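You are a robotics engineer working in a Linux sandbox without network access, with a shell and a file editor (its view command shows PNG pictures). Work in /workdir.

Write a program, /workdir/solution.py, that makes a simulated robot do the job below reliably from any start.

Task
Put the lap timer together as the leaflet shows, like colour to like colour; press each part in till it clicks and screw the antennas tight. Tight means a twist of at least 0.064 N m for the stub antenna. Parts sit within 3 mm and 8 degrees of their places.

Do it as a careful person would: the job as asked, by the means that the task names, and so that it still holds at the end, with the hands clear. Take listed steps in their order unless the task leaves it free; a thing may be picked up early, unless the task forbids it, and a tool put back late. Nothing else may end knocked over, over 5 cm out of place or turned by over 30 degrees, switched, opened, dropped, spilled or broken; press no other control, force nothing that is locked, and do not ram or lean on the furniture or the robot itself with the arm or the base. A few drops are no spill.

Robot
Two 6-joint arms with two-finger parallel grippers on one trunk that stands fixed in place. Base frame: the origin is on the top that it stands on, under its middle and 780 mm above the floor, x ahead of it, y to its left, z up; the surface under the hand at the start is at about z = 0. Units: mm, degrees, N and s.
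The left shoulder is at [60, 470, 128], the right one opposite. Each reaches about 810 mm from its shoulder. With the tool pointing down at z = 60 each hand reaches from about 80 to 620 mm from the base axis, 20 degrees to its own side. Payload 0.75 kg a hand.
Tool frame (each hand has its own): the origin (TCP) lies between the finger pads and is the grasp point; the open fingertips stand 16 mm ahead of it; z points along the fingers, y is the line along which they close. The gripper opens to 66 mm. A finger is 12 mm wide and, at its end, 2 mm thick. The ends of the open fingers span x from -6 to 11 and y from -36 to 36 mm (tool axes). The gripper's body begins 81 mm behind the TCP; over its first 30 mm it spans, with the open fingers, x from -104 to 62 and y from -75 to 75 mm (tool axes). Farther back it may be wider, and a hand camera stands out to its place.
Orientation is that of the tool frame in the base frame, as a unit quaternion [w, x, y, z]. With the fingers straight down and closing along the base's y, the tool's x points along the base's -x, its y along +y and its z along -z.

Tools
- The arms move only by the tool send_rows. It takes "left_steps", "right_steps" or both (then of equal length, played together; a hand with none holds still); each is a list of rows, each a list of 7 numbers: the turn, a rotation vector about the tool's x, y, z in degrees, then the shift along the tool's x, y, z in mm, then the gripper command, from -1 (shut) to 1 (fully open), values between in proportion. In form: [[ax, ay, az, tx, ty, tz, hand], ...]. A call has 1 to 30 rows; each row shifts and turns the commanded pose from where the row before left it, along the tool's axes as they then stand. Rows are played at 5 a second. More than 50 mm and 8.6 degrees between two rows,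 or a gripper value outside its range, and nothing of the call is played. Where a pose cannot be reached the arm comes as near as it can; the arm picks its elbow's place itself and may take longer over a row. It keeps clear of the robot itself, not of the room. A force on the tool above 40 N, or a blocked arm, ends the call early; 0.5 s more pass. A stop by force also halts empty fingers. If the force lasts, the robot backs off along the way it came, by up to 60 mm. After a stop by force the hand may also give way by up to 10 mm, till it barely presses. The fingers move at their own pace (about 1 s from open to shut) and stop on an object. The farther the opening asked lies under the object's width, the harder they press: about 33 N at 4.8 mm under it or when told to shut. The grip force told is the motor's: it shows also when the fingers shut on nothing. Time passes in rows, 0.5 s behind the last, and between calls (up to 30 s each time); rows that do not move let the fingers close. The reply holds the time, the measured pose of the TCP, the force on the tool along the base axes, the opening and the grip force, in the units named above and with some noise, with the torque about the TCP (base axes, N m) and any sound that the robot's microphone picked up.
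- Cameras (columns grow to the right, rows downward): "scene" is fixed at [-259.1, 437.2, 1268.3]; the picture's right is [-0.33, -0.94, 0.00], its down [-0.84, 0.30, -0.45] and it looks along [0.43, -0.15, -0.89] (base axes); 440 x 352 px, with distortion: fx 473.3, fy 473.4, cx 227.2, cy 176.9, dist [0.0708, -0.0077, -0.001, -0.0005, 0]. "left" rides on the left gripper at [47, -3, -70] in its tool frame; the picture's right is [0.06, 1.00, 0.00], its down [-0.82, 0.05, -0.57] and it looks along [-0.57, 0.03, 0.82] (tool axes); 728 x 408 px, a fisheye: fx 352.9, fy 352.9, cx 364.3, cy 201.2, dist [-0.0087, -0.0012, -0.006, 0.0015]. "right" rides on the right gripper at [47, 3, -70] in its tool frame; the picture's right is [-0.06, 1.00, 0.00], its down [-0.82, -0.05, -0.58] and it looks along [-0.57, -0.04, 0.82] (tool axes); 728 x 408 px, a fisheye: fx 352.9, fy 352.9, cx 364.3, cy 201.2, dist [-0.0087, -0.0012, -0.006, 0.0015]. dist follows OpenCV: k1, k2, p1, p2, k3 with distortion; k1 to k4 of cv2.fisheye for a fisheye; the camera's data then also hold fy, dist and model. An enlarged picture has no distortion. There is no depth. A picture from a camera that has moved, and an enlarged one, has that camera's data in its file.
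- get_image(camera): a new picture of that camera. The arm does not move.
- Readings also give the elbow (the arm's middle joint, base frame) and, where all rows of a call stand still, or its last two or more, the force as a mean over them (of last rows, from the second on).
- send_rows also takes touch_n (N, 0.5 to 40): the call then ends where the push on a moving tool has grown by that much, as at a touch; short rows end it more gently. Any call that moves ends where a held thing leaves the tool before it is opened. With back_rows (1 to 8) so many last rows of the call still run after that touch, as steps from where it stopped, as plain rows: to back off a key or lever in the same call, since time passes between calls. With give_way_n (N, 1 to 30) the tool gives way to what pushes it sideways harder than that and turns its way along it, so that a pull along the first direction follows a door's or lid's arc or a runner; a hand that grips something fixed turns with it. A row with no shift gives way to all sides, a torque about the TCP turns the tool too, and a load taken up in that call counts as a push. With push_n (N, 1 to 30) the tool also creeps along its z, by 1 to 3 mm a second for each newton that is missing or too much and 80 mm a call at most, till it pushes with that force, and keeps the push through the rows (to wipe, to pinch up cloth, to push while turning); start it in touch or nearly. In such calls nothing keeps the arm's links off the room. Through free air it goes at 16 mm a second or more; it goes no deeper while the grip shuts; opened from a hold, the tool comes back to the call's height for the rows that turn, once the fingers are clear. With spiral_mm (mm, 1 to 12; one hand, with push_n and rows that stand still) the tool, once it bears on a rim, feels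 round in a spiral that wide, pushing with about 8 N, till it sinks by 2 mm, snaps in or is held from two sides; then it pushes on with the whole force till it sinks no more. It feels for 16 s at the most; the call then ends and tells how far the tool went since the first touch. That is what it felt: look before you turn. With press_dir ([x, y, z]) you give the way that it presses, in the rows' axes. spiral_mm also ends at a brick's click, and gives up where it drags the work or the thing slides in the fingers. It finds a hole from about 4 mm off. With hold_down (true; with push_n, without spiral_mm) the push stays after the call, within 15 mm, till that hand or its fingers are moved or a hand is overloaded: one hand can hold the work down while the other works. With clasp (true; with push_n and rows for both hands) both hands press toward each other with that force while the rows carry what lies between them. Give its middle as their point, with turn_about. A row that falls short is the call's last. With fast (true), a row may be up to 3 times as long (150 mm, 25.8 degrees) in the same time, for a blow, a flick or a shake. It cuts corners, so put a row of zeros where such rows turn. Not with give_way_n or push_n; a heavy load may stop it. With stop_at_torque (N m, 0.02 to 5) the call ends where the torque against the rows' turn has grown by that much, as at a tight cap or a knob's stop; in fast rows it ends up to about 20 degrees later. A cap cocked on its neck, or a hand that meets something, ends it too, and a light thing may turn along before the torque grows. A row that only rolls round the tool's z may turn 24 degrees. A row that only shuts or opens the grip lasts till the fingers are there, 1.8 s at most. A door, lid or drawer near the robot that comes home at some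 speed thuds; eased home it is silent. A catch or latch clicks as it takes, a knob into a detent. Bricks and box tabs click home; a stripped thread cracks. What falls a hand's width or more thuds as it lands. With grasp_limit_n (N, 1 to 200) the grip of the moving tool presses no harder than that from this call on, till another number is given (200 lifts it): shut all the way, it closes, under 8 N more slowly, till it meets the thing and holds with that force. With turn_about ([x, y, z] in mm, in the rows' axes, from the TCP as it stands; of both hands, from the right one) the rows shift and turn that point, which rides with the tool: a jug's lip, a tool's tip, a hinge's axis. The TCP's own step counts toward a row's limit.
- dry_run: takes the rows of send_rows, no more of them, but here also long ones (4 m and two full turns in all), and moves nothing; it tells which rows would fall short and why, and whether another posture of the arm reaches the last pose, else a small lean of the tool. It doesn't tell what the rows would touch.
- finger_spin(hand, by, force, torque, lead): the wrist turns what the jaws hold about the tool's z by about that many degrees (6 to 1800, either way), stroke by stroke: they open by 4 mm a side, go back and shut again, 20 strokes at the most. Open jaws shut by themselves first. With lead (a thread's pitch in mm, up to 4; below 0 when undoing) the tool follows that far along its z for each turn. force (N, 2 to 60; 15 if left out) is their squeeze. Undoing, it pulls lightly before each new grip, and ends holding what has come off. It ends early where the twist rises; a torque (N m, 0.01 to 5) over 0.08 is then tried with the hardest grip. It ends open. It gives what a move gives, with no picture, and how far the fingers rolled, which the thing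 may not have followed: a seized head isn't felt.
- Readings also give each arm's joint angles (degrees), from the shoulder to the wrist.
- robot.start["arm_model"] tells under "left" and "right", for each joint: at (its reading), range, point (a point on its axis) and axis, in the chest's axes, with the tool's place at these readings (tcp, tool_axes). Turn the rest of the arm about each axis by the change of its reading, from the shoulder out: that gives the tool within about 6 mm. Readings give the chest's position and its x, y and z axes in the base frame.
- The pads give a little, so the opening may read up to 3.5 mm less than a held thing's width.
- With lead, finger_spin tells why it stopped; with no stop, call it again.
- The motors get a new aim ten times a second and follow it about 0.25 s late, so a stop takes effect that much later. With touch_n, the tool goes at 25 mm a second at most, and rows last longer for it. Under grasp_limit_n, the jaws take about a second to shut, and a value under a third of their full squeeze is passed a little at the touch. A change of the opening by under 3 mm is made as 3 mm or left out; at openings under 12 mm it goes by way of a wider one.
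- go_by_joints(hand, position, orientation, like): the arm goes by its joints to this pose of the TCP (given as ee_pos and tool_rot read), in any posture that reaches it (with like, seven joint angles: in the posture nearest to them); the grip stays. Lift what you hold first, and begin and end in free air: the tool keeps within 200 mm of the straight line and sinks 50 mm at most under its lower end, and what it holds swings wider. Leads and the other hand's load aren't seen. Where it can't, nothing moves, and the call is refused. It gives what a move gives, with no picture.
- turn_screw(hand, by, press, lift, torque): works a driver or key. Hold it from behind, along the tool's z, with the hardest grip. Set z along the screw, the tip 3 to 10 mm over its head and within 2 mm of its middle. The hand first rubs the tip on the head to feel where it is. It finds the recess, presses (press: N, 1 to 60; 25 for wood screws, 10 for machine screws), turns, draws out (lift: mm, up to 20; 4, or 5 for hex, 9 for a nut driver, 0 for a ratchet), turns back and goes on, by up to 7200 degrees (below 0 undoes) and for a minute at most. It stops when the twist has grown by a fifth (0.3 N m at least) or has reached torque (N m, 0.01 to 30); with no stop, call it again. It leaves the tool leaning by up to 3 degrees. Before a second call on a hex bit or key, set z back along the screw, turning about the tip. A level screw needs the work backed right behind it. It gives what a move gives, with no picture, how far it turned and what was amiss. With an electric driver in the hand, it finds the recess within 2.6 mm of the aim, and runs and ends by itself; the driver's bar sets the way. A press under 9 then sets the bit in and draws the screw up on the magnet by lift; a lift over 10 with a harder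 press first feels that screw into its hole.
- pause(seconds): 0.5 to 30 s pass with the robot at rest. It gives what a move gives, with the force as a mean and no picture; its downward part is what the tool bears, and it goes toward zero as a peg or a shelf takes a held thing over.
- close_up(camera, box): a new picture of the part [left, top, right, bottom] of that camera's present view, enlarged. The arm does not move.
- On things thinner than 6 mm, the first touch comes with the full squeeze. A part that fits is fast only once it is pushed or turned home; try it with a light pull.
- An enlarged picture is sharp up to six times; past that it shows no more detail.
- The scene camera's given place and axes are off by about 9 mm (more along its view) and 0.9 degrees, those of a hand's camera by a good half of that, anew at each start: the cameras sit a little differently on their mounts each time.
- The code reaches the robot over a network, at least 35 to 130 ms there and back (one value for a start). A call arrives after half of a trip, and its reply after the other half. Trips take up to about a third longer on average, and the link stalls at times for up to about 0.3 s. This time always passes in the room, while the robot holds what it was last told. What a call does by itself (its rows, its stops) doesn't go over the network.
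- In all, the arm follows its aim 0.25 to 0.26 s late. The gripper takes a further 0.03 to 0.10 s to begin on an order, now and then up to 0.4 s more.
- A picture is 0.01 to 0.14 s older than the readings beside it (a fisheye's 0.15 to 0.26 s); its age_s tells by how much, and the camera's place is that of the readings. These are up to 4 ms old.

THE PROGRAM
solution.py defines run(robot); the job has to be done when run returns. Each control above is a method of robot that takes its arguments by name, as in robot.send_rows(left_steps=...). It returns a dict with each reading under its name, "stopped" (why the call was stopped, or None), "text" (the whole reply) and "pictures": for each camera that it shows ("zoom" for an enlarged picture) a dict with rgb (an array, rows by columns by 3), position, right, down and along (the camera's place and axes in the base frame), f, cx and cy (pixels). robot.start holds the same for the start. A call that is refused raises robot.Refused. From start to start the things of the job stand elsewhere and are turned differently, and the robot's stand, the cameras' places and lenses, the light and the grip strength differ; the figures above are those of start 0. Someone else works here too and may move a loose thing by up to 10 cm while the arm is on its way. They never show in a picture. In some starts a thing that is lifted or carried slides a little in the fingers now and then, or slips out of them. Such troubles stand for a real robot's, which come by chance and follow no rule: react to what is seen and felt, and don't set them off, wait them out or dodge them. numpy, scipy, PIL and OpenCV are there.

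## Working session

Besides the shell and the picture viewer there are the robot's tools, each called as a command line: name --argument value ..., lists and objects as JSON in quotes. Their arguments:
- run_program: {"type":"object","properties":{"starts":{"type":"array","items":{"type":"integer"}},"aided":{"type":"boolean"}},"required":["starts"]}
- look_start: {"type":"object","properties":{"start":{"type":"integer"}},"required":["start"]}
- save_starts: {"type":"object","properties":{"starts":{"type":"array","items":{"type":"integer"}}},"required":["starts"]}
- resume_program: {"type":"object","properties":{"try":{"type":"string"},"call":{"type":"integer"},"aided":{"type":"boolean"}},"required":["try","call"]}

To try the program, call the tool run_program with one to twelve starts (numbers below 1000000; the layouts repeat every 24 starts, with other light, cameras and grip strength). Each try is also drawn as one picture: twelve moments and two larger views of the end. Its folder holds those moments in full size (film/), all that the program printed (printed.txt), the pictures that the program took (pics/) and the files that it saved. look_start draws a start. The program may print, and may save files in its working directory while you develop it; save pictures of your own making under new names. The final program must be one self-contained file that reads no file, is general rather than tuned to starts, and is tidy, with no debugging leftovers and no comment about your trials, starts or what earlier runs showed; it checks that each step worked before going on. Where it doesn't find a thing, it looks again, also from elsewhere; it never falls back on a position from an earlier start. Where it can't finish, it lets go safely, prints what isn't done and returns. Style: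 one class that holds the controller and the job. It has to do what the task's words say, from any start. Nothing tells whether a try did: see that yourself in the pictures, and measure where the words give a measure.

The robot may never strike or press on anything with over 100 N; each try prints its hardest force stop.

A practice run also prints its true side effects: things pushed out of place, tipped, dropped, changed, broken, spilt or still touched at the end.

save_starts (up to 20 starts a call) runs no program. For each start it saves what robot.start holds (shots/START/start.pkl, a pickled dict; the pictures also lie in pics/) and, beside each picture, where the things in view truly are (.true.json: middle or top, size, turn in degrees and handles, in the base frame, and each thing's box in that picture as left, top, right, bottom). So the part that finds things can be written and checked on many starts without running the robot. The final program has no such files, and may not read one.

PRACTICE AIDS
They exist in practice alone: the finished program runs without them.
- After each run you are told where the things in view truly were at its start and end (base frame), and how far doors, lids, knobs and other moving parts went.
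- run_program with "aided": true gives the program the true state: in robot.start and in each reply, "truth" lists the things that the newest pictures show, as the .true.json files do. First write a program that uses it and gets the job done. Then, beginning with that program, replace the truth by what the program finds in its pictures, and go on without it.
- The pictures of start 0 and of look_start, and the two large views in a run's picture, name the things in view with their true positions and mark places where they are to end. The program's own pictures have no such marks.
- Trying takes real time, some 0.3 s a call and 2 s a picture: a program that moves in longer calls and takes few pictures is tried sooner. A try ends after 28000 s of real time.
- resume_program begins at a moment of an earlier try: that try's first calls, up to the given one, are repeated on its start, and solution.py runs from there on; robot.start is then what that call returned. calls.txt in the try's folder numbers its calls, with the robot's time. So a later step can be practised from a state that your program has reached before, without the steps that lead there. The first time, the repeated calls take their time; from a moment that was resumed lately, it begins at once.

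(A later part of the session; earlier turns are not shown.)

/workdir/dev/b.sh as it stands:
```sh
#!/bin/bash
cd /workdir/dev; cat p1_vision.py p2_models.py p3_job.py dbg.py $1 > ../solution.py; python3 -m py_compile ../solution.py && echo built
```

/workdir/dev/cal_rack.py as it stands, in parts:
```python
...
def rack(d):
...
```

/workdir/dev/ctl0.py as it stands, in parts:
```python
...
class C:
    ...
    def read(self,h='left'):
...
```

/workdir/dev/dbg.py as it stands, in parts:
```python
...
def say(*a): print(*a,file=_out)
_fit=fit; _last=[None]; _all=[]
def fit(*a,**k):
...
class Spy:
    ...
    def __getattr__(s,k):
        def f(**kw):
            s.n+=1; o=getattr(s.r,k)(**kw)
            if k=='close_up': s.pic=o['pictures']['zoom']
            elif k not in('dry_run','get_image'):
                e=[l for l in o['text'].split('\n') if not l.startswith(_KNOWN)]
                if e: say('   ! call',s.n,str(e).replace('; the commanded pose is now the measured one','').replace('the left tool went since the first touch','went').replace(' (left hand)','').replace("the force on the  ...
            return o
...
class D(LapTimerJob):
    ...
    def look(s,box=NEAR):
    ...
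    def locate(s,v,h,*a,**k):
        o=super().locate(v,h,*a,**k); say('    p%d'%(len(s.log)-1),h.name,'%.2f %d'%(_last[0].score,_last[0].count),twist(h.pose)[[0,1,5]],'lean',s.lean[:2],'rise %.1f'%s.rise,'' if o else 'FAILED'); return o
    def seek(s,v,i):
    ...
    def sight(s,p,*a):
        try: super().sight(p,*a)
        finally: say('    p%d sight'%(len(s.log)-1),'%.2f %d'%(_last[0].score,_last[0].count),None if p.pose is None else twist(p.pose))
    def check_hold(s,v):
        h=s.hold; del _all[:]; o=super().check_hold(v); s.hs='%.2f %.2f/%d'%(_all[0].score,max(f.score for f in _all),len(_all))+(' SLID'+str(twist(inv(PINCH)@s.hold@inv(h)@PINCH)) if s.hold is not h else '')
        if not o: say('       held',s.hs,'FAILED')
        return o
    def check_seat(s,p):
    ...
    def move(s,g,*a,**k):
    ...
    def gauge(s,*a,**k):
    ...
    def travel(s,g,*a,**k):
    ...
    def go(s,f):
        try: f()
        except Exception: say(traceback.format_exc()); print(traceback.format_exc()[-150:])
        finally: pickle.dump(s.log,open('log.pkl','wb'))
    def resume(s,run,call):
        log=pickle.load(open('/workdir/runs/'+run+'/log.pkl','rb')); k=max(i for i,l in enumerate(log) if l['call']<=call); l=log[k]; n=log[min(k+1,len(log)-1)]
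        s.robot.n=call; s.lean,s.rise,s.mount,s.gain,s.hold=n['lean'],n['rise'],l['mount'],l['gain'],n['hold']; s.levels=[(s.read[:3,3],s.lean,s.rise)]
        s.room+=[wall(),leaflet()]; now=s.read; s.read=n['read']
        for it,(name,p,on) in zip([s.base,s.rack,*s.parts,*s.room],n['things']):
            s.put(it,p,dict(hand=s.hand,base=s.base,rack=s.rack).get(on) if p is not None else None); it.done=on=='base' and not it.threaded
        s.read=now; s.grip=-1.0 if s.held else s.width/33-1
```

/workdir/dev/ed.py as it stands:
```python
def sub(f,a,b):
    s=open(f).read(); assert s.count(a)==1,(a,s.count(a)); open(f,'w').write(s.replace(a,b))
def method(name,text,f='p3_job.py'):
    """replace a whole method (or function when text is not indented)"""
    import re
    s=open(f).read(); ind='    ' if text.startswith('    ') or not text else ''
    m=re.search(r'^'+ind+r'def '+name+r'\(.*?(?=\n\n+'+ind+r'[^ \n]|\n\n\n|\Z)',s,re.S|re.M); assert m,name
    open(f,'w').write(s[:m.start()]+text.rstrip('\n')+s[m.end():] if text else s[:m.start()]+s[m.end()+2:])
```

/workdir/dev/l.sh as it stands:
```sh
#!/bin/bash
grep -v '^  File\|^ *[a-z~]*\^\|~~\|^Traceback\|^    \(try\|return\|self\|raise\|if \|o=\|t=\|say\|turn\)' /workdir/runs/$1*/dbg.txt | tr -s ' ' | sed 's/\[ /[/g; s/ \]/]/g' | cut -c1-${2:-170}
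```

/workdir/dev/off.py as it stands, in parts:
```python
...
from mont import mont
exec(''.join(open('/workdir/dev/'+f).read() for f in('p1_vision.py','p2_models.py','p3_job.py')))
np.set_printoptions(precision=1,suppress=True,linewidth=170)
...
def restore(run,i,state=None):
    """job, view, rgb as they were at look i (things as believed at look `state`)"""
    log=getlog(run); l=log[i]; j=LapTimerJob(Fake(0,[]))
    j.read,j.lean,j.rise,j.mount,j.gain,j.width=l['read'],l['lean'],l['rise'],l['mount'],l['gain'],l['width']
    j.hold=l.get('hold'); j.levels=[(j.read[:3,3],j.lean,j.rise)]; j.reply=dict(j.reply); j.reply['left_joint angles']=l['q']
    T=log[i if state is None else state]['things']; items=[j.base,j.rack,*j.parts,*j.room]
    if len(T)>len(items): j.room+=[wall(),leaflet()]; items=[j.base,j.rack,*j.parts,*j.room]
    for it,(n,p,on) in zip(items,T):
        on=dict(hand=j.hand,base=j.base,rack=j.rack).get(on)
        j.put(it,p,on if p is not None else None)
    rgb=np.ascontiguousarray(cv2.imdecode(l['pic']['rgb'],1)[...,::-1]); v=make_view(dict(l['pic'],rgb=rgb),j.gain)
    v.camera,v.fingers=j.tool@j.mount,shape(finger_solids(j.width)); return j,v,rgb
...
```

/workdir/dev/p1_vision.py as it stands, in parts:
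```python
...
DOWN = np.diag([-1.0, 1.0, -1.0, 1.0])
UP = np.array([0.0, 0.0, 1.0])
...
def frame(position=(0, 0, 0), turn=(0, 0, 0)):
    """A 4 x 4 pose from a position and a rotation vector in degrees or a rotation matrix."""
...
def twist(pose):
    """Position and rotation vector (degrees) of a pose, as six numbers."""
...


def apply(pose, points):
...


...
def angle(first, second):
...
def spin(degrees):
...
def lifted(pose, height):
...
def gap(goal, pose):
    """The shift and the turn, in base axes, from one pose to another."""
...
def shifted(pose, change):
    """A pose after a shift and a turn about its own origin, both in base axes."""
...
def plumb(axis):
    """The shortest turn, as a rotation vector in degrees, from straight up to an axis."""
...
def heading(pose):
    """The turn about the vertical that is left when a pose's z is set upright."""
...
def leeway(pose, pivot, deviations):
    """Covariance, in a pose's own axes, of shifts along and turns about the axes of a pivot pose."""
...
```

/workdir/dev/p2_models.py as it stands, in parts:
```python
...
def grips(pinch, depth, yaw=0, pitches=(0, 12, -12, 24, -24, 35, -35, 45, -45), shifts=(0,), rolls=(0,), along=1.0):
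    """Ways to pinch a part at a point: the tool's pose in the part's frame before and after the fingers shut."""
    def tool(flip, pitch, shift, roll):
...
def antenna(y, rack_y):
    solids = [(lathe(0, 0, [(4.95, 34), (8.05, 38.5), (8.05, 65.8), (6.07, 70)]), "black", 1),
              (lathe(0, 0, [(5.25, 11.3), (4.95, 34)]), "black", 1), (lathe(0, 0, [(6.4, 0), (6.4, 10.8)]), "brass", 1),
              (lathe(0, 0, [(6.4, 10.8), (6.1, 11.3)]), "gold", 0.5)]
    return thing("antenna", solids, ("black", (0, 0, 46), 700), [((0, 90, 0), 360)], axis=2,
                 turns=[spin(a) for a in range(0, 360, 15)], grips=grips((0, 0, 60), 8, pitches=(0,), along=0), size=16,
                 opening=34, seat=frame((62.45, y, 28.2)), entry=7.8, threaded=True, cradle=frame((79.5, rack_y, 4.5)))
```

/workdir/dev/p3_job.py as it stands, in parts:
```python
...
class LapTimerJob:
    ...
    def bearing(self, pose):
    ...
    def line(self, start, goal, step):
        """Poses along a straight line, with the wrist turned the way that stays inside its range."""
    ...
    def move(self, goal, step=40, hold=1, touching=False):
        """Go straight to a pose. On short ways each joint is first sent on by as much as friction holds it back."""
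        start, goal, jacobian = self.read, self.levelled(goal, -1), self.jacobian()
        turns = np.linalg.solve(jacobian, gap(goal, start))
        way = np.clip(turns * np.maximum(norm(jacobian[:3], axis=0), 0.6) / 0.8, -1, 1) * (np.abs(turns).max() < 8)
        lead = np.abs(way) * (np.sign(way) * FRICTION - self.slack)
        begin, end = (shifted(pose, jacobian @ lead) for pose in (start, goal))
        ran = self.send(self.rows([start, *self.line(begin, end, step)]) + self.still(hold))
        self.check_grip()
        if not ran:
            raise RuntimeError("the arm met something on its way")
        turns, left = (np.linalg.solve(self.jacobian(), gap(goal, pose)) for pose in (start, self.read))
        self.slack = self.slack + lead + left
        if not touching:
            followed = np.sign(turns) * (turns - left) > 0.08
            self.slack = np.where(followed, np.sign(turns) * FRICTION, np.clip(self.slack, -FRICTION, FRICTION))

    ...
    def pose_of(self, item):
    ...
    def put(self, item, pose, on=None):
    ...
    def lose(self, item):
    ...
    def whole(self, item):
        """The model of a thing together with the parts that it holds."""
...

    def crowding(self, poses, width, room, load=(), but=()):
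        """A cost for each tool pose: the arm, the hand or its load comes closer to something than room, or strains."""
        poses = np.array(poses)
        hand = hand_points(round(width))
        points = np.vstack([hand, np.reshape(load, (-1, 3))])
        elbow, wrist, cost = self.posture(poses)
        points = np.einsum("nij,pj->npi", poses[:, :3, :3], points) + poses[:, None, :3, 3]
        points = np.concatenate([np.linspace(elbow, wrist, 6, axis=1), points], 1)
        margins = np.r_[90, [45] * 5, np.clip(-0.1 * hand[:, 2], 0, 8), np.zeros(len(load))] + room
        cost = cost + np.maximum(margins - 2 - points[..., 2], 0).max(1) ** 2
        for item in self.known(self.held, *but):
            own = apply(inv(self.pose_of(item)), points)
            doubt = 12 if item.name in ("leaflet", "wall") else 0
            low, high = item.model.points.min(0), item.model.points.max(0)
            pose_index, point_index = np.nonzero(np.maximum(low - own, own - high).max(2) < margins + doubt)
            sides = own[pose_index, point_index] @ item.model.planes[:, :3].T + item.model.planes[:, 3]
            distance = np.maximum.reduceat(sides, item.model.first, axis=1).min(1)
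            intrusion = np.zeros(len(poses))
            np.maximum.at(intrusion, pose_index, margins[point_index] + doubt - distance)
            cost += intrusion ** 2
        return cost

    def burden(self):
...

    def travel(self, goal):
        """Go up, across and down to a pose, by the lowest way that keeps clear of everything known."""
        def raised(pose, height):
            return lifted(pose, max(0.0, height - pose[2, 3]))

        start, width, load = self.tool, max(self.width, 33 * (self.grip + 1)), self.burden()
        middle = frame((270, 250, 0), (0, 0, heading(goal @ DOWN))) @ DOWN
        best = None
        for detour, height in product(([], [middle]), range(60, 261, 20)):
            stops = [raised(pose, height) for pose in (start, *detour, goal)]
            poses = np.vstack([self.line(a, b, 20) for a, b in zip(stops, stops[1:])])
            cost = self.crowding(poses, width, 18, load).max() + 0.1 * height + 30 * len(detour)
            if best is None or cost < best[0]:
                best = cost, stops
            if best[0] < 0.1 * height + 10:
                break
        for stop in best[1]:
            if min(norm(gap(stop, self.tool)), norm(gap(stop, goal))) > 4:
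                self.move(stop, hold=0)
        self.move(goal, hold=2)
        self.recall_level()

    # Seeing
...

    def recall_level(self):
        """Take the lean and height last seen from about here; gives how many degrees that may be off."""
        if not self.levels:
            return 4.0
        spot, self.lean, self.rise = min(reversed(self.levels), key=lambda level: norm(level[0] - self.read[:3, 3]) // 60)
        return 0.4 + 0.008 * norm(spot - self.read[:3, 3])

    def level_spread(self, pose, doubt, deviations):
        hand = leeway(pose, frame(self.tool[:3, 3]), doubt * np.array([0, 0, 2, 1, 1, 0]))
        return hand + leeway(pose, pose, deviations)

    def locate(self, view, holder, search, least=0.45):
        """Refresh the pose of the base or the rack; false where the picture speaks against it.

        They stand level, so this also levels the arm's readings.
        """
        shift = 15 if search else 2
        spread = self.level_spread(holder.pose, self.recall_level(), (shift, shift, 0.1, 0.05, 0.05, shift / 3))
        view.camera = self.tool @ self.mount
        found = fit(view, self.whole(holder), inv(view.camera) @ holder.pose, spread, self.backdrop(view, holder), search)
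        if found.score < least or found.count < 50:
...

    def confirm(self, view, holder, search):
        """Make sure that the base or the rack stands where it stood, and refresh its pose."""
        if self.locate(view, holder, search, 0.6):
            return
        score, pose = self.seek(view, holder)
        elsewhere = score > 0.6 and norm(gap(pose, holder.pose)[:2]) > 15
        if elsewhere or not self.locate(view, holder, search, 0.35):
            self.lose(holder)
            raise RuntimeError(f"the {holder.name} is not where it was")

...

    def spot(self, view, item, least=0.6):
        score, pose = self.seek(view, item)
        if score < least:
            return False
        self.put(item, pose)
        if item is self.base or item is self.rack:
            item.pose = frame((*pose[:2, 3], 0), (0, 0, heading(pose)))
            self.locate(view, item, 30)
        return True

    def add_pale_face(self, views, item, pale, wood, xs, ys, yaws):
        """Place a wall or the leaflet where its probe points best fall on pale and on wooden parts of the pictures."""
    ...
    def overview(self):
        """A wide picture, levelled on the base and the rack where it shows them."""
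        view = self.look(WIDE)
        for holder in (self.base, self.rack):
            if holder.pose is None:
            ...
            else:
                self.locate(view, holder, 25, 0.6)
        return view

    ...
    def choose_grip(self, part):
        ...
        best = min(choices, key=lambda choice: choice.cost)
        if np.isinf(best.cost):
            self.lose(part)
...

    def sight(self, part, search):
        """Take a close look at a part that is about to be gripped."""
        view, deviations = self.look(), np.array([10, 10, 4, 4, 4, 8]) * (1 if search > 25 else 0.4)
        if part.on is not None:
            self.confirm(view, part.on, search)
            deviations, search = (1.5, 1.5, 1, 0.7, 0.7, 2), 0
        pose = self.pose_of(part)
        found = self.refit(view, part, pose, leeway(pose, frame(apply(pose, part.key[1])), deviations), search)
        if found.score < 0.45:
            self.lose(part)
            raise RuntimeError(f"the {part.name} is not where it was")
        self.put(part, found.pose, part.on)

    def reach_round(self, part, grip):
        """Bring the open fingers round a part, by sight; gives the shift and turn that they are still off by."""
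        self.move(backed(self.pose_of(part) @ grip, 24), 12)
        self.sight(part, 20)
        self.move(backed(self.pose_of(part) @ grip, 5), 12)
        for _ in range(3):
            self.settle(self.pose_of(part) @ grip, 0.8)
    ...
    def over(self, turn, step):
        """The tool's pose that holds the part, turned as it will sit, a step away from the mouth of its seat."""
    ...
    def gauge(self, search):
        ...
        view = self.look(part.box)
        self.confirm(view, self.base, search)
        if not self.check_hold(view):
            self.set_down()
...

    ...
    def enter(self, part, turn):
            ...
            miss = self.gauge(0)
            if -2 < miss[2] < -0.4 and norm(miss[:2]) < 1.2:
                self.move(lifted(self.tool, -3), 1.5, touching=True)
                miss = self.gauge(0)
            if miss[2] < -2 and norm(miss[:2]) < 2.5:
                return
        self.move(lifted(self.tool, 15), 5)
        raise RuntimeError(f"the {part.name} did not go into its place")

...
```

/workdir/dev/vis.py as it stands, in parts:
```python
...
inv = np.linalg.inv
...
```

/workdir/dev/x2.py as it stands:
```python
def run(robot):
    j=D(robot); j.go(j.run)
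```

View /workdir/v/a.png

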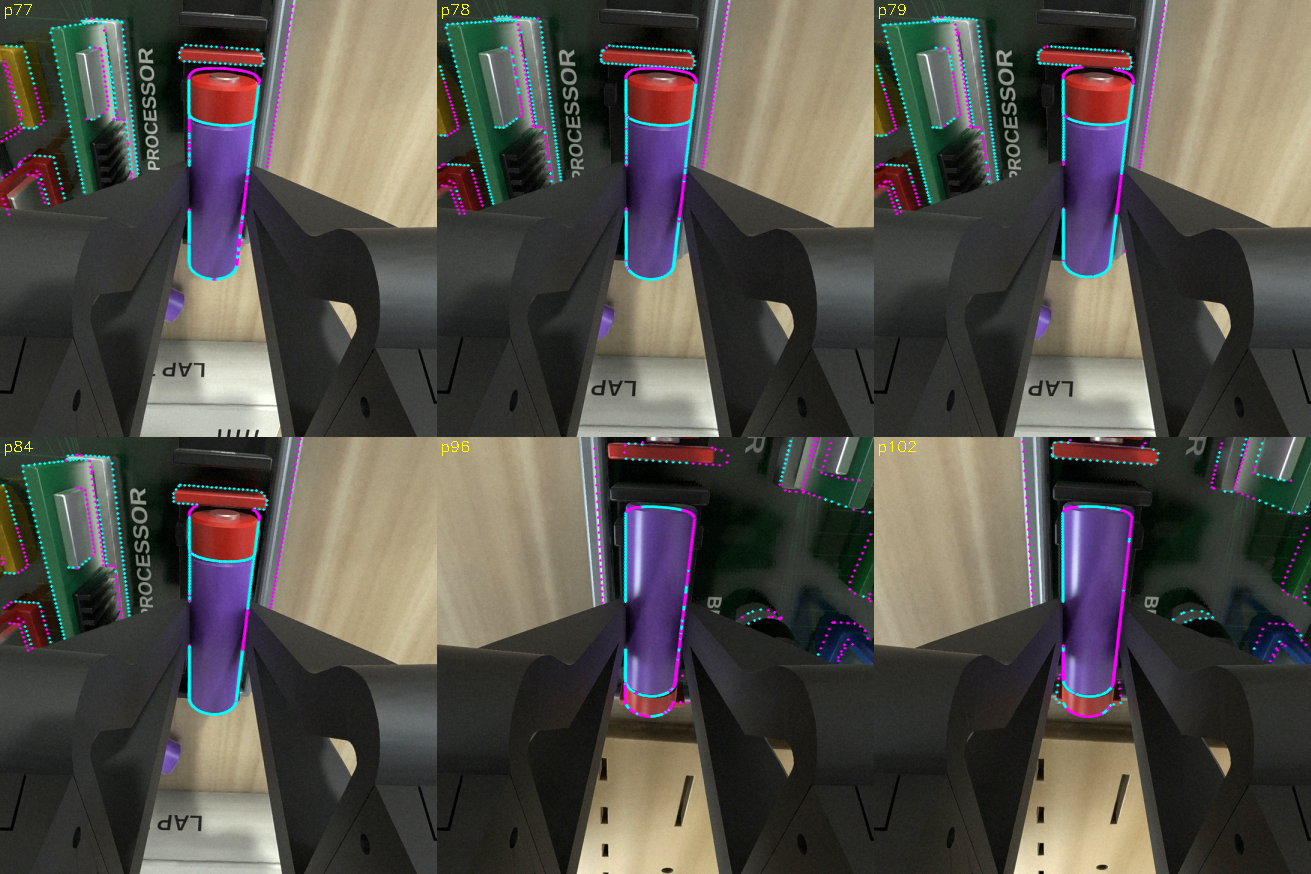

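```bash
cd /workdir; dev/l.sh 033_start46 140 | awk '/===== antenna/{c++} c>=4' | grep -v stroke | head -100
```

```text
===== antenna #739 p155
 grip cost 109 tool [417.3 11.7 72.5 0. 0. -46.4] open 34 0.1s
 ! call 740 ['left hand out of reach, approached as far as the arm can: row 8 (row 8: the arm is stretched; short by 11.0 mm and 1.0 degrees
 travelled 4s #740 t 1061.9 tool [421.3 21.4 140.9 0.2 -1.5 -44.9] F [-4.5, 5.9, -0.1] T [-0.1, -0.06, 0.03] w 33.7 elb 254.0
 p155 rack 0.39 667 [339.5 82.5 -1.4] lean [3.9 1.5] rise 0.1 FAILED
 p155 seek rack 0.79 [349. 76.9 9.3 -1.1 -1.3 -2.7] 1s
 p155 rack 0.39 667 [350.8 72.9 -2.1] lean [3.9 0.8] rise -2.2 
 p155 sight 0.69 163 [79.3 -68.7 5.1 0.3 -0. 0.]
 ! call 742 ['left hand out of reach, approached as far as the arm can: row 2 (row 2: the arm is stretched; short by 9.0 mm and 1.0 degrees)
 p156 rack 0.24 610 [350.8 72.9 -2.1] lean [3.9 0.8] rise -2.2 FAILED
 p156 seek rack 0.81 [343.7 83.5 -3.5 0.1 -0.1 -2.6] 1s
 p156 rack 0.24 610 [350.8 72.9 -2.1] lean [3.9 0.8] rise -2.2 FAILED
 p156 sight 0.24 610 [79.3 -68.7 5.1 0.3 -0. 0.]
TROUBLE the rack is not where it was
 ! call 744 ['left hand out of reach, approached as far as the arm can: row 2 (row 2: the arm is stretched; short by 12.0 mm and 0.0 degrees
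===== antenna #744 p157
 travelled 3s #745 t 1068.8 tool [354.3 74.3 197.3 0.3 0.3 -35.5] F [7.95, -10.1, 3.74] T [0.19, 0.07, -0.01] w 65.6 elb 316.9
 p157 base 0.87 305 [337.2 294.5 -0.8] lean [3.6 1.1] rise -0.1 
 p157 seek rack 0.67 [335.2 86.7 2.7 -0.3 -1. -1.6] 2s
 p157 rack 0.70 768 [335. 86.3 -1.7] lean [3.7 1.1] rise -0.2 
 grip cost 48 tool [412.2 15. 73.1 0.3 0.1 -46.7] open 34 0.1s
 travelled 5s #747 t 1073.5 tool [404.3 11.7 131.6 0.4 -0.6 -46.7] F [-4.53, 5.54, -1.13] T [-0.2, -0.07, 0.0] w 33.7 elb 247.0
 p158 rack 0.62 657 [348.7 78. -2.5] lean [4.1 1.1] rise -3.4 
 p158 sight 0.94 162 [79.1 -68.7 5.4 0.1 -0. 0.]
 ! call 749 ['left hand out of reach, approached as far as the arm can: row 4 (row 4: the arm is stretched; short by 9.0 mm and 0.0 degrees)
 p159 rack 0.81 566 [344.2 82.6 -2.8] lean [3.8 1.2] rise -2.6 
 p159 sight 0.95 174 [79.3 -68.7 5.1 0.2 -0.1 -0.]
 p160 rack 0.81 543 [340.2 84. -2.] lean [4.1 1.2] rise -1.7 
 p160 sight 0.98 252 [79.4 -68.6 4.9 0.3 -0. 0.]
 p161 rack 0.83 537 [339.3 83.9 -1.8] lean [4.2 1.2] rise -1.5 
 p161 sight 0.97 255 [79.4 -68.6 4.7 0.5 -0. 0.]
 p162 rack 0.84 547 [339.8 84.3 -2.] lean [4.2 1.2] rise -1.4 
 p162 sight 0.98 244 [79.5 -68.6 4.5 0.5 -0. 0.]
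TROUBLE the hand did not get to the antenna
 ! call 770 ['left hand out of reach, approached as far as the arm can: row 4 (row 4: the arm is stretched; short by 11.0 mm and 0.0 degrees
===== antenna #770 p163
 grip cost 120 tool [416.8 12.4 72.5 0.5 0.2 -62.] open 34 0.1s
 ! call 771 ['left hand out of reach, approached as far as the arm can: row 2 (row 2: the arm is stretched; short by 4.0 mm and 4.0 degrees)
 travelled 2s #771 t 1099.4 tool [416.8 11.6 119.1 -0.2 -1. -50.4] F [3.9, -5.6, -2.3] T [-0.07, -0.17, 0.04] w 33.7 elb 248.9
 p163 rack 0.37 631 [339.8 84.3 -2.] lean [4.2 1.2] rise -1.4 FAILED
 p163 seek rack 0.80 [349.9 76.3 11.3 -1.9 -1.8 -2.8] 1s
 p163 rack 0.37 631 [353. 71.7 -1.7] lean [4.3 0.8] rise -2.5 
 p163 sight 0.59 179 [78.7 -68.4 4.8 0.5 0.6 0.]
 ! call 773 ['left hand out of reach, approached as far as the arm can: row 2 (row 2: the arm is stretched; short by 5.0 mm and 2.0 degrees)
 p164 rack 0.19 583 [353. 71.7 -1.7] lean [4.3 0.8] rise -2.5 FAILED
 p164 seek rack 0.50 [320.1 38.5 -9.1 0.7 -1.1 26.1] 2s
 p164 rack 0.19 583 [353. 71.7 -1.7] lean [4.3 0.8] rise -2.5 FAILED
 p164 sight 0.19 583 [78.7 -68.4 4.8 0.5 0.6 0.]
TROUBLE the rack is not where it was
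 ! call 775 ['left hand out of reach, approached as far as the arm can: row 1 (row 1: the arm is stretched; short by 7.0 mm and 0.0 degrees)
===== antenna #775 p165
 travelled 4s #776 t 1107.7 tool [353.2 75.1 198. -0.3 0.6 -35.] F [7.09, -9.21, 2.86] T [-0.15, -0.1, 0.01] w 65.6 elb 320.0
 p165 base 0.86 304 [339.2 293. -0.5] lean [3.6 1.1] rise -0.3 
 p165 seek rack 0.64 [337. 83.6 4.3 -0.8 -0.9 -1.6] 1s
 p165 rack 0.65 772 [337.1 83.5 -1.7] lean [3.8 1.2] rise -0.9 
 grip cost 129 tool [414.4 12.2 72.8 0.4 0.7 -31.7] open 34 0.1s
 ! call 778 ['left hand out of reach, approached as far as the arm can: row 4 (row 4: the arm is stretched; short by 11.0 mm and 0.0 degrees
 travelled 5s #778 t 1111.7 tool [404. 16.5 145.6 -0.2 -0.8 -32.3] F [-5.1, 7.0, -1.3] T [-0.21, -0.07, -0.02] w 33.7 elb 252.0
 p166 rack 0.43 656 [337.1 83.5 -1.7] lean [4.3 0.8] rise -2.5 FAILED
 p166 seek rack 0.77 [350.4 76. 5.8 -1.5 -2.2 -2.6] 1s
 p166 sight 0.51 575 [78.7 -68.4 4.8 0.5 0.6 0.]
TROUBLE the rack is not where it was
 ! call 780 ['left hand out of reach, approached as far as the arm can: row 1 (row 1: the arm is stretched; short by 9.0 mm and 0.0 degrees)
===== antenna #780 p167
 travelled 3s #781 t 1115.9 tool [342.5 81.6 198.7 0.2 1.2 -34.2] F [7.34, -9.48, 3.36] T [0.23, 0.03, 0.01] w 65.6 elb 326.9
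 p167 base 0.85 300 [336.2 295.4 -0.5] lean [3.7 1.2] rise -0.4 
 p167 seek rack 0.65 [334.4 88.1 1.6 0. -1. -1.5] 1s
 p167 rack 0.69 760 [334. 87.5 -1.5] lean [3.7 1.3] rise -0.4 
 grip cost 55 tool [411.6 16.4 72.8 0.2 0.8 -61.5] open 34 0.1s
 travelled 5s #783 t 1120.0 tool [408.2 15.8 132.8 0.2 -0.4 -62.1] F [-5.78, 6.78, -1.45] T [-0.21, -0.08, -0.02] w 33.7 elb 250.9
 p168 rack 0.46 626 [334. 87.5 -1.5] lean [4.3 0.8] rise -2.5 FAILED
 p168 seek rack 0.53 [332.5 48.3 4.1 -1.8 -2.3 15.6] 2s
 p168 rack 0.46 626 [350.7 73.5 -2.4] lean [4. 1.2] rise -3.0 
 p168 sight 0.74 162 [78.8 -68.2 5.2 0.6 0.2 0.]
 ! call 785 ['left hand out of reach, approached as far as the arm can: row 2 (row 2: the arm is stretched; short by 7.0 mm and 0.0 degrees)
 p169 rack 0.67 592 [343.8 81.6 -2.] lean [3.9 1.5] rise -2.4 
 p169 sight 0.95 161 [79. -68.4 4.7 0.5 -0. -0.]
 p170 rack 0.81 483 [339.6 83.4 -1.6] lean [4. 1.2] rise -0.4 
 p170 sight 0.98 281 [79.1 -68.5 4.5 0.5 0. -0.]
 p171 rack 0.83 502 [339.3 83.1 -1.4] lean [3.9 1.] rise -2.1 
 p171 sight 0.97 264 [79. -68.5 4.8 0.4 -0. -0.]
 p172 rack 0.81 498 [339.5 83.2 -1.4] lean [3.9 1.1] rise -1.3 
 p172 sight 0.98 258 [79.1 -68.5 4.6 0.4 -0. -0.]
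 grip #809 t 1150.6 tool [417.5 11.7 77.3 0.3 -0.1 -61.3] F [-1.73, 1.7, -0.38] T [-0.01, 0.07, 0.01] w 14.6 elb 253.9
 travelled 5s #811 t 1155.1 tool [399.8 224.3 126.5 -0.5 1. -30.6] F [7.41, -4.79, 0.66] T [0.17, 0.09, -0.06] w 14.6 elb 399.1
 p173 base 0.83 219 [339.3 291.6 0.2] lean [3.8 1.2] rise -1.3 
 held 0.36 0.86/5 SLID[1.7 -0.1 5.6 0.2 -1. 0.] [-1.9 -0.3 -71.4 -0.7 -0.8 60.] miss [-4.3 -1.1 18.5]
 p174 base 0.84 213 [339.4 291.4 0.3] lean [3.8 1.1] rise -1.1 
 held 0.94 0.94/1 [-2. -0.2 -71.5 -0.6 -0.7 60.] miss [1.9 0.3 12.7]
 p175 base 0.79 220 [339.2 291.5 0.3] lean [3.8 1.1] rise -1.2 
 held 0.94 0.94/1 [-2. -0.2 -71.5 -0.6 -0.7 60.] miss [2.4 0.1 9.4]
 peck from [0.2 -0. 1.] #820
 p176 base 0.86 198 [339.9 290.6 0.8] lean [3.9 1.] rise -1.1 
 held 0.87 0.87/5 [-1.3 -0. -71.6 -0.9 -1.5 60.] miss [-0. 0.3 -4.3]
 before #822 t 1165.0 tool [405.1 224.2 103.3 0.5 0.8 -29.6] F [0.1, 0.3, 5.4] T [0.09, 0.17, -0.04] w 14.6 elb 392.9
 ! call 823 ["stopped in row 3: touch"]
 pushed #824 t 1168.0 tool [404.1 224.5 103.7 0.4 0.8 -29.5] F [-2.76, 2.09, -0.76] T [-0.17, -0.2, 0.04] w 14.6 elb 392.9
 travelled 2s #829 t 1177.3 tool [405.5 222.7 144.4 0.3 -0.6 -35.3] F [8.08, -5.87, 0.8] T [0.19, 0.15, -0.05] w 24.5 elb 399.0
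 p177 base 0.81 238 [340.2 291. 0.6] lean [3.8 1.1] rise -0.7 
 p177 sight 0.82 198 [62.6 -66.1 30.1 -0.3 -0.3 30.]
```

```bash
cd /workdir/dev; cp p3_job.py old/p3_033.py; python3 - <<'E'
from ed import *
f='p3_job.py'
sub(f,"(np.abs(turns).max() < 8)","(np.abs(turns).max() < 15)")
method('travel','''    def travel(self, goal):
        """Go up, across and down to a pose, by the lowest way that keeps clear of everything known if the arm sags."""
        def raised(pose, height):
            return lifted(pose, max(0.0, height - pose[2, 3]))

        start, width, load = self.tool, max(self.width, 33 * (self.grip + 1)), self.burden()
        middle = frame((270, 250, 0), (0, 0, heading(goal @ DOWN))) @ DOWN
        sag, best = min(18, 0.2 * norm(gap(goal, start))), None
        for detour, height in product(([], [middle]), range(60, 261, 20)):
            stops = [raised(pose, height) for pose in (start, *detour, goal)]
            poses = np.vstack([self.line(a, b, 20) for a, b in zip(stops, stops[1:])])
            cost = norm(self.crowding(poses, width, 22, load, sag=sag)) + 0.1 * height + 30 * len(detour)
            if best is None or cost < best[0]:
                best = cost, stops
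            if best[0] < 0.1 * height + 10:
                break
        for stop in best[1]:
            if min(norm(gap(stop, self.tool)), norm(gap(stop, goal))) > 4:
                self.move(stop, hold=0)
        self.move(goal, hold=2)
        self.recall_level()
''')
sub(f,"def crowding(self, poses, width, room, load=(), but=()):","def crowding(self, poses, width, room, load=(), but=(), sag=0.0):")
sub(f,"points = np.concatenate([np.linspace(elbow, wrist, 6, axis=1), points], 1)","points = np.concatenate([np.linspace(elbow, wrist, 6, axis=1), points], 1) - sag * UP")
method('recall_level','''    def recall_level(self):
        """Take the lean and height last seen from about this pose; gives how many degrees that may be off."""
        def distance(level):
            return norm(level[0][:3, 3] - self.read[:3, 3]) + 0.6 * angle(level[0][:3, 0], self.read[:3, 0])

        if not self.levels:
            return 4.0
        level = min(reversed(self.levels), key=lambda level: distance(level) // 60)
        self.lean, self.rise = level[1:]
        return 0.4 + 0.008 * distance(level)

    def level_on(self, view, holder, seen):
        """Take the pose in which the camera sees the base or the rack. They stand level, which levels the readings."""
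        self.lean = self.lean - apply(spin(-self.bearing(self.read)), plumb((self.tool @ self.mount @ seen)[:3, 2]))
        self.rise -= (self.tool @ self.mount @ seen)[2, 3]
        self.levels.append((self.read, self.lean, self.rise))
        view.camera = self.tool @ self.mount
        pose = view.camera @ seen
        holder.pose = frame((*pose[:2, 3], 0), (0, 0, heading(pose)))
''')
method('level_spread','')
method('locate','''    def locate(self, view, holder, search):
        """Refresh the pose of the base or the rack; gives how well the picture agrees, 1 where it hardly shows them."""
        def refit(doubt, shift, search, height=0):
            spread = leeway(holder.pose, frame(self.tool[:3, 3]), doubt * np.array([0, 0, 2, 1, 1, 0]))
            spread += leeway(holder.pose, holder.pose, (shift, shift, 0.1, 0.05, 0.05, shift / 3))
            return fit(view, model, inv(view.camera) @ lifted(holder.pose, height), spread, backdrop, search)

        doubt = self.recall_level()
        view.camera = self.tool @ self.mount
        model, backdrop = self.whole(holder), self.backdrop(view, holder)
        found = refit(doubt, 15 if search else 2, search)
        if found.count < 50:
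            return 1.0
        if found.score < 0.6:
            others = [refit(doubt + 1.5, 15, max(search, 30), height) for height in (-7, 0, 7)]
            found = max([found, *others], key=lambda f: (f.score - 0.08 * (f is not found)) * (f.count >= 50))
        if found.score > 0.4:
            self.level_on(view, holder, found.pose)
        return found.score
''')
method('confirm','''    def confirm(self, view, holder, search):
        """Refresh the pose of the base or the rack, also where it has been moved; tells whether it was found."""
        before, score = holder.pose, self.locate(view, holder, search)
        if score < (0.55 if search else 0.4) and self.spot(view, holder, max(0.6, score + 0.1)):
            if norm(gap(holder.pose, before)[:2]) > 30:
                raise RuntimeError(f"the {holder.name} has been moved")
            return True
        return score > (0.4 if search else 0.25)
''')
method('spot','''    def spot(self, view, item, least=0.6):
        score, pose = self.seek(view, item)
        if score < least:
            return False
        if item is self.base or item is self.rack:
            self.level_on(view, item, inv(view.camera) @ pose)
            self.locate(view, item, 0)
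        else:
            self.put(item, pose)
        return True
''')
sub(f,"self.locate(view, holder, 25, 0.6)","self.locate(view, holder, 25)")
method('sight','''    def sight(self, part, search):
        """Take a close look at a part that is about to be gripped. In a hole it may have come to lean."""
        def refit(pose, deviations, search):
            return self.refit(view, part, pose, leeway(pose, frame(apply(pose, part.key[1])), deviations), search)

        view, holder = self.look(), part.on
        steady = holder is not None and self.confirm(view, holder, search)
        pose, loose = self.pose_of(part), np.array([10, 10, 4, 4, 4, 8]) * (1 if search > 25 else 0.4)
        found = refit(pose, (1.5, 1.5, 1, 0.7, 0.7, 2), 0) if steady else refit(pose, loose, search)
        if found.score < 0.7 and holder is not None:
            leans = [shifted(pose, np.r_[0, 0, 0, a, b, 0]) for a, b in product((-14, 0, 14), repeat=2)]
            other = max((refit(lean, loose, search) for lean in leans), key=lambda f: f.score * f.count ** 0.5)
            if other.score > max(0.6, found.score + 0.15):
                found, steady = other, steady and holder is self.base
        if found.score < 0.45:
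            self.lose(part if steady or holder is None else holder)
            raise RuntimeError(f"the {part.name} is not where it was")
        self.put(part, found.pose, holder if steady or holder is self.base else None)
''')
sub(f,'''        self.confirm(view, self.base, search)
''','''        if not self.confirm(view, self.base, search):
            self.lose(self.base)
            raise RuntimeError("the base is not where it was")
''')
sub(f,'''            if -2 < miss[2] < -0.4 and norm(miss[:2]) < 1.2:
                self.move(lifted(self.tool, -3), 1.5, touching=True)
                miss = self.gauge(0)
''','''            if -2 < miss[2] < -0.4 and norm(miss[:2]) < 1.2:
                self.move(lifted(self.tool, -3), 1.5, touching=True)
                miss = self.gauge(0)
            elif miss[2] < -2 and norm(miss[:2]) > 2:
                self.move(self.over(turn, part.path[-1]), 1.5, touching=True)
                miss = self.gauge(0)
''')
sub(f,"if np.isinf(best.cost):","if best.cost > 3000:")
sub('p2_models.py',"grips((0, 0, 60), 8, pitches=(0,), along=0)","grips((0, 0, 60), 8, along=0)")
sub('p2_models.py','[((0, 90, 0), 360)], axis=2,\n                 turns=[spin(a) for a in range(0, 360, 15)], grips=grips((0, 0, 60)','[((0, 90, 0), 360), ((0, 0, 0), 1)], axis=2,\n                 turns=[spin(a) for a in range(0, 360, 15)], grips=grips((0, 0, 60)')
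d='dbg.py'
sub(d,"""say('    p%d'%(len(s.log)-1),h.name,'%.2f %d'%(_last[0].score,_last[0].count),twist(h.pose)[[0,1,5]],'lean',s.lean[:2],'rise %.1f'%s.rise,'' if o else 'FAILED'); return o""",
"""say('    p%d'%(len(s.log)-1),h.name,'%.2f %d'%(o,_last[0].count),twist(h.pose)[[0,1,5]],'lean',s.lean[:2],'rise %.1f'%s.rise,'' if len(_all)==1 else 'multi %.2f'%_all[0].score,'' if o>0.4 else 'FAILED'); return o""")
sub(d,"o=super().locate(v,h,*a,**k);","del _all[:]; o=super().locate(v,h,*a,**k);")
sub(d,"s.levels=[(s.read[:3,3],s.lean,s.rise)]","s.levels=[(s.read,s.lean,s.rise)]")
sub('off.py',"j.levels=[(j.read[:3,3],j.lean,j.rise)]","j.levels=[(j.read,j.lean,j.rise)]")
sub(d,"s.n+=1; o=getattr(s.r,k)(**kw)","s.n+=1; t=_time.time(); o=getattr(s.r,k)(**kw); _wall[k]=_wall.get(k,0)+_time.time()-t")
sub(d,"_fit=fit;","_wall={}; _t0=_time.time(); _fit=fit;")
sub(d,"finally: pickle.dump(s.log,open('log.pkl','wb'))","finally: pickle.dump(s.log,open('log.pkl','wb')); say('WALL %.0f'%(_time.time()-_t0),{k:round(v) for k,v in _wall.items()},'cpu %.0f'%_time.process_time(),'calls',s.robot.n,'pics',len(s.log),'t',s.reply['time'])")
sub(d,"try: super().sight(p,*a)\n        finally: say('    p%d sight'%(len(s.log)-1),'%.2f %d'%(_last[0].score,_last[0].count),None if p.pose is None else twist(p.pose))",
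"s.rf=[]\n        try: super().sight(p,*a)\n        finally: say('    p%d sight'%(len(s.log)-1),' '.join('%.2f/%d'%(f.score,f.count) for f in s.rf[:1]+sorted(s.rf[1:],key=lambda f:-f.score)[:1]),None if p.pose is None else twist(p.pose))\n    rf=[]\n    def refit(s,*a):\n        f=super().refit(*a); s.rf.append(f); return f")
E
./b.sh x2.py
cat > t13.py <<'E'
from off import *
for run,ii in (('033_start46',(90,91,93,94,96,97,102,155,156,163,164,166,168)),('033_start36',(63,73,82,83,85,87,89))):
  for i in ii:
    j,v,rgb=restore(run,i); h=j.base if j.held else j.rack
    t=time.time(); 
    try: o=j.confirm(v,h,80 if i in(90,93,155,163,166,168,85,87,89) else 20 if h is j.rack else 0)
    except RuntimeError as e: o=e
    print(run,i,h.name,o,'%.2f'%j.locate(v,h,0),twist(h.pose)[[0,1,5]],j.lean,'%.1f'%j.rise,'%.1fs'%(time.time()-t))
for i in (85,87,89,91,93):
    j,v,rgb=restore('033_start36',i); j.look=lambda *a:v; a=j.antennas[0]
    try: j.sight(a,70); print(i,a.on and a.on.name,twist(j.pose_of(a)))
    except RuntimeError as e: print(i,e)
E
python3 t13.py
```

```text
built
033_start46 90 base True 0.76 [336.5 290.5   2.6] [2.9 1.9 0. ] 0.1 0.4s
033_start46 91 base True 0.67 [337.2 290.6   2.9] [2.5 1.8 0. ] 0.1 0.4s
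033_start46 93 base True 0.78 [336.8 290.2   2.5] [2.7 2.3 0. ] 1.3 0.4s
033_start46 94 base True 0.67 [337.1 290.6   2.9] [2.5 1.9 0. ] 0.1 0.4s
033_start46 96 base True 0.30 [341.  289.7   1.8] [3.4 0.8 0. ] 2.4 1.4s
033_start46 97 base True 0.33 [341.4 290.6   1.6] [3.3 0.8 0. ] 2.2 2.2s
033_start46 102 base True 0.48 [337.  293.3   2.2] [2.3 1.8 0. ] -0.3 0.5s
033_start46 155 rack True 0.79 [346.4  79.   -2.7] [3.6 2.9 0. ] -11.9 0.5s
033_start46 156 rack True 0.80 [343.6  83.   -2.6] [3.7 0.7 0. ] 1.5 0.5s
033_start46 163 rack True 0.80 [346.7  79.5  -2.7] [4.  3.6 0. ] -16.8 0.5s
033_start46 164 rack True 0.76 [344.1  81.9  -2.7] [3.3 0.6 0. ] 5.9 1.0s
033_start46 166 rack True 0.76 [346.1  79.3  -2.5] [3.8 3.  0. ] -11.8 0.5s
033_start46 168 rack True 0.76 [345.8  78.6  -2.4] [3.4 3.3 0. ] -11.1 0.5s
033_start36 63 base True 0.51 [293.2 302.9   1.8] [-2.1 -1.9  0. ] 0.2 0.7s
033_start36 73 base True 0.61 [289.5 302.5   1.2] [-0.9 -2.3  0. ] 2.3 0.2s
033_start36 82 base True 0.75 [295.9 302.    3. ] [-1.2 -2.5  0. ] -4.0 0.5s
033_start36 83 base True 0.69 [294.4 301.7   2.8] [-1.3 -2.   0. ] -4.2 0.5s
033_start36 85 rack the rack has been moved 0.64 [223.  161.5  44.9] [-0.7  3.7  0. ] -1.3 2.4s
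033_start36 87 rack False 0.33 [263.   84.8  -1.3] [-2.2 -1.7  0. ] -0.1 3.6s
033_start36 89 rack False 0.36 [262.9  85.2  -1.2] [-2.2 -1.7  0. ] -0.1 3.7s
85 the rack has been moved
87 None [344.2 148.6   3.2 -12.8 -11.7  -1.4]
89 None [330.9 147.7   4.1 -14.1  -0.   -1.2]
91 None [342.3 156.1   2.   -6.1 -10.3  -2.1]
93 None [336.2 152.5   2.2 -10.   -5.4  -0.6]
```

```bash
cd /workdir/dev; python3 - <<'E'
from ed import *
f='p3_job.py'
sub(f,'''            others = [refit(doubt + 1.5, 15, max(search, 30), height) for height in (-7, 0, 7)]
''','''            others = [refit(doubt + 1.5, 15, search, height) for height in (-7, 0, 7)] if search else [refit(doubt, 5, 30)]
''')
method('confirm','''    def confirm(self, view, holder, search):
        """Refresh the pose of the base or the rack; tells whether it still stands about where it stood."""
        before, score = holder.pose, self.locate(view, holder, search)
        if score < (0.55 if search else 0.4) and self.spot(view, holder, max(0.6, score + 0.1)):
            score = 1.0
        if norm(gap(holder.pose, before)[:2]) > 35:
            holder.pose, score = before, 0.0
        return score > (0.4 if search else 0.25)
''')
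E
./b.sh x2.py; python3 t13.py | tail -12
```

```text
built
033_start36 63 base True 0.51 [293.2 302.9   1.8] [-2.1 -1.9  0. ] 0.2 0.4s
033_start36 73 base True 0.61 [289.5 302.5   1.2] [-0.9 -2.3  0. ] 2.3 0.2s
033_start36 82 base True 0.40 [296.  307.8   2.3] [-1.1 -2.5  0. ] 2.7 0.5s
033_start36 83 base True 0.62 [298.5 303.    2.6] [-1.3 -1.8  0. ] 1.8 0.3s
033_start36 85 rack False 0.10 [267.6  84.4  -5. ] [-0.6  3.7  0. ] -1.3 2.6s
033_start36 87 rack False 0.21 [263.   84.8  -1.3] [-2.2 -1.7  0. ] -0.1 3.7s
033_start36 89 rack False 0.33 [262.9  85.2  -1.2] [-2.2 -1.7  0. ] -0.1 3.7s
85 None [341.6 157.8   2.4  -9.3 -12.7  -4.7]
87 None [344.2 148.6   3.2 -12.8 -11.7  -1.4]
89 None [330.9 147.7   4.1 -14.1  -0.   -1.2]
91 None [342.3 156.1   2.   -6.1 -10.3  -2.1]
93 None [336.2 152.5   2.2 -10.   -5.4  -0.6]
```

```bash
cd /workdir/dev; python3 - <<'E'
from ed import *
method('confirm','''    def confirm(self, view, holder, search):
        """Refresh the pose of the base or the rack; tells whether it still stands about where it stood."""
        score = self.locate(view, holder, search)
        if score < (0.55 if search else 0.4):
            better, pose = self.seek(view, holder)
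            if better > max(0.6, score + 0.1):
                if norm(gap(pose, holder.pose)) > 35:
                    return False
                self.level_on(view, holder, inv(view.camera) @ pose)
                return True
        return score > (0.4 if search else 0.25)
''')
E
./b.sh x2.py
```

```text
built
```

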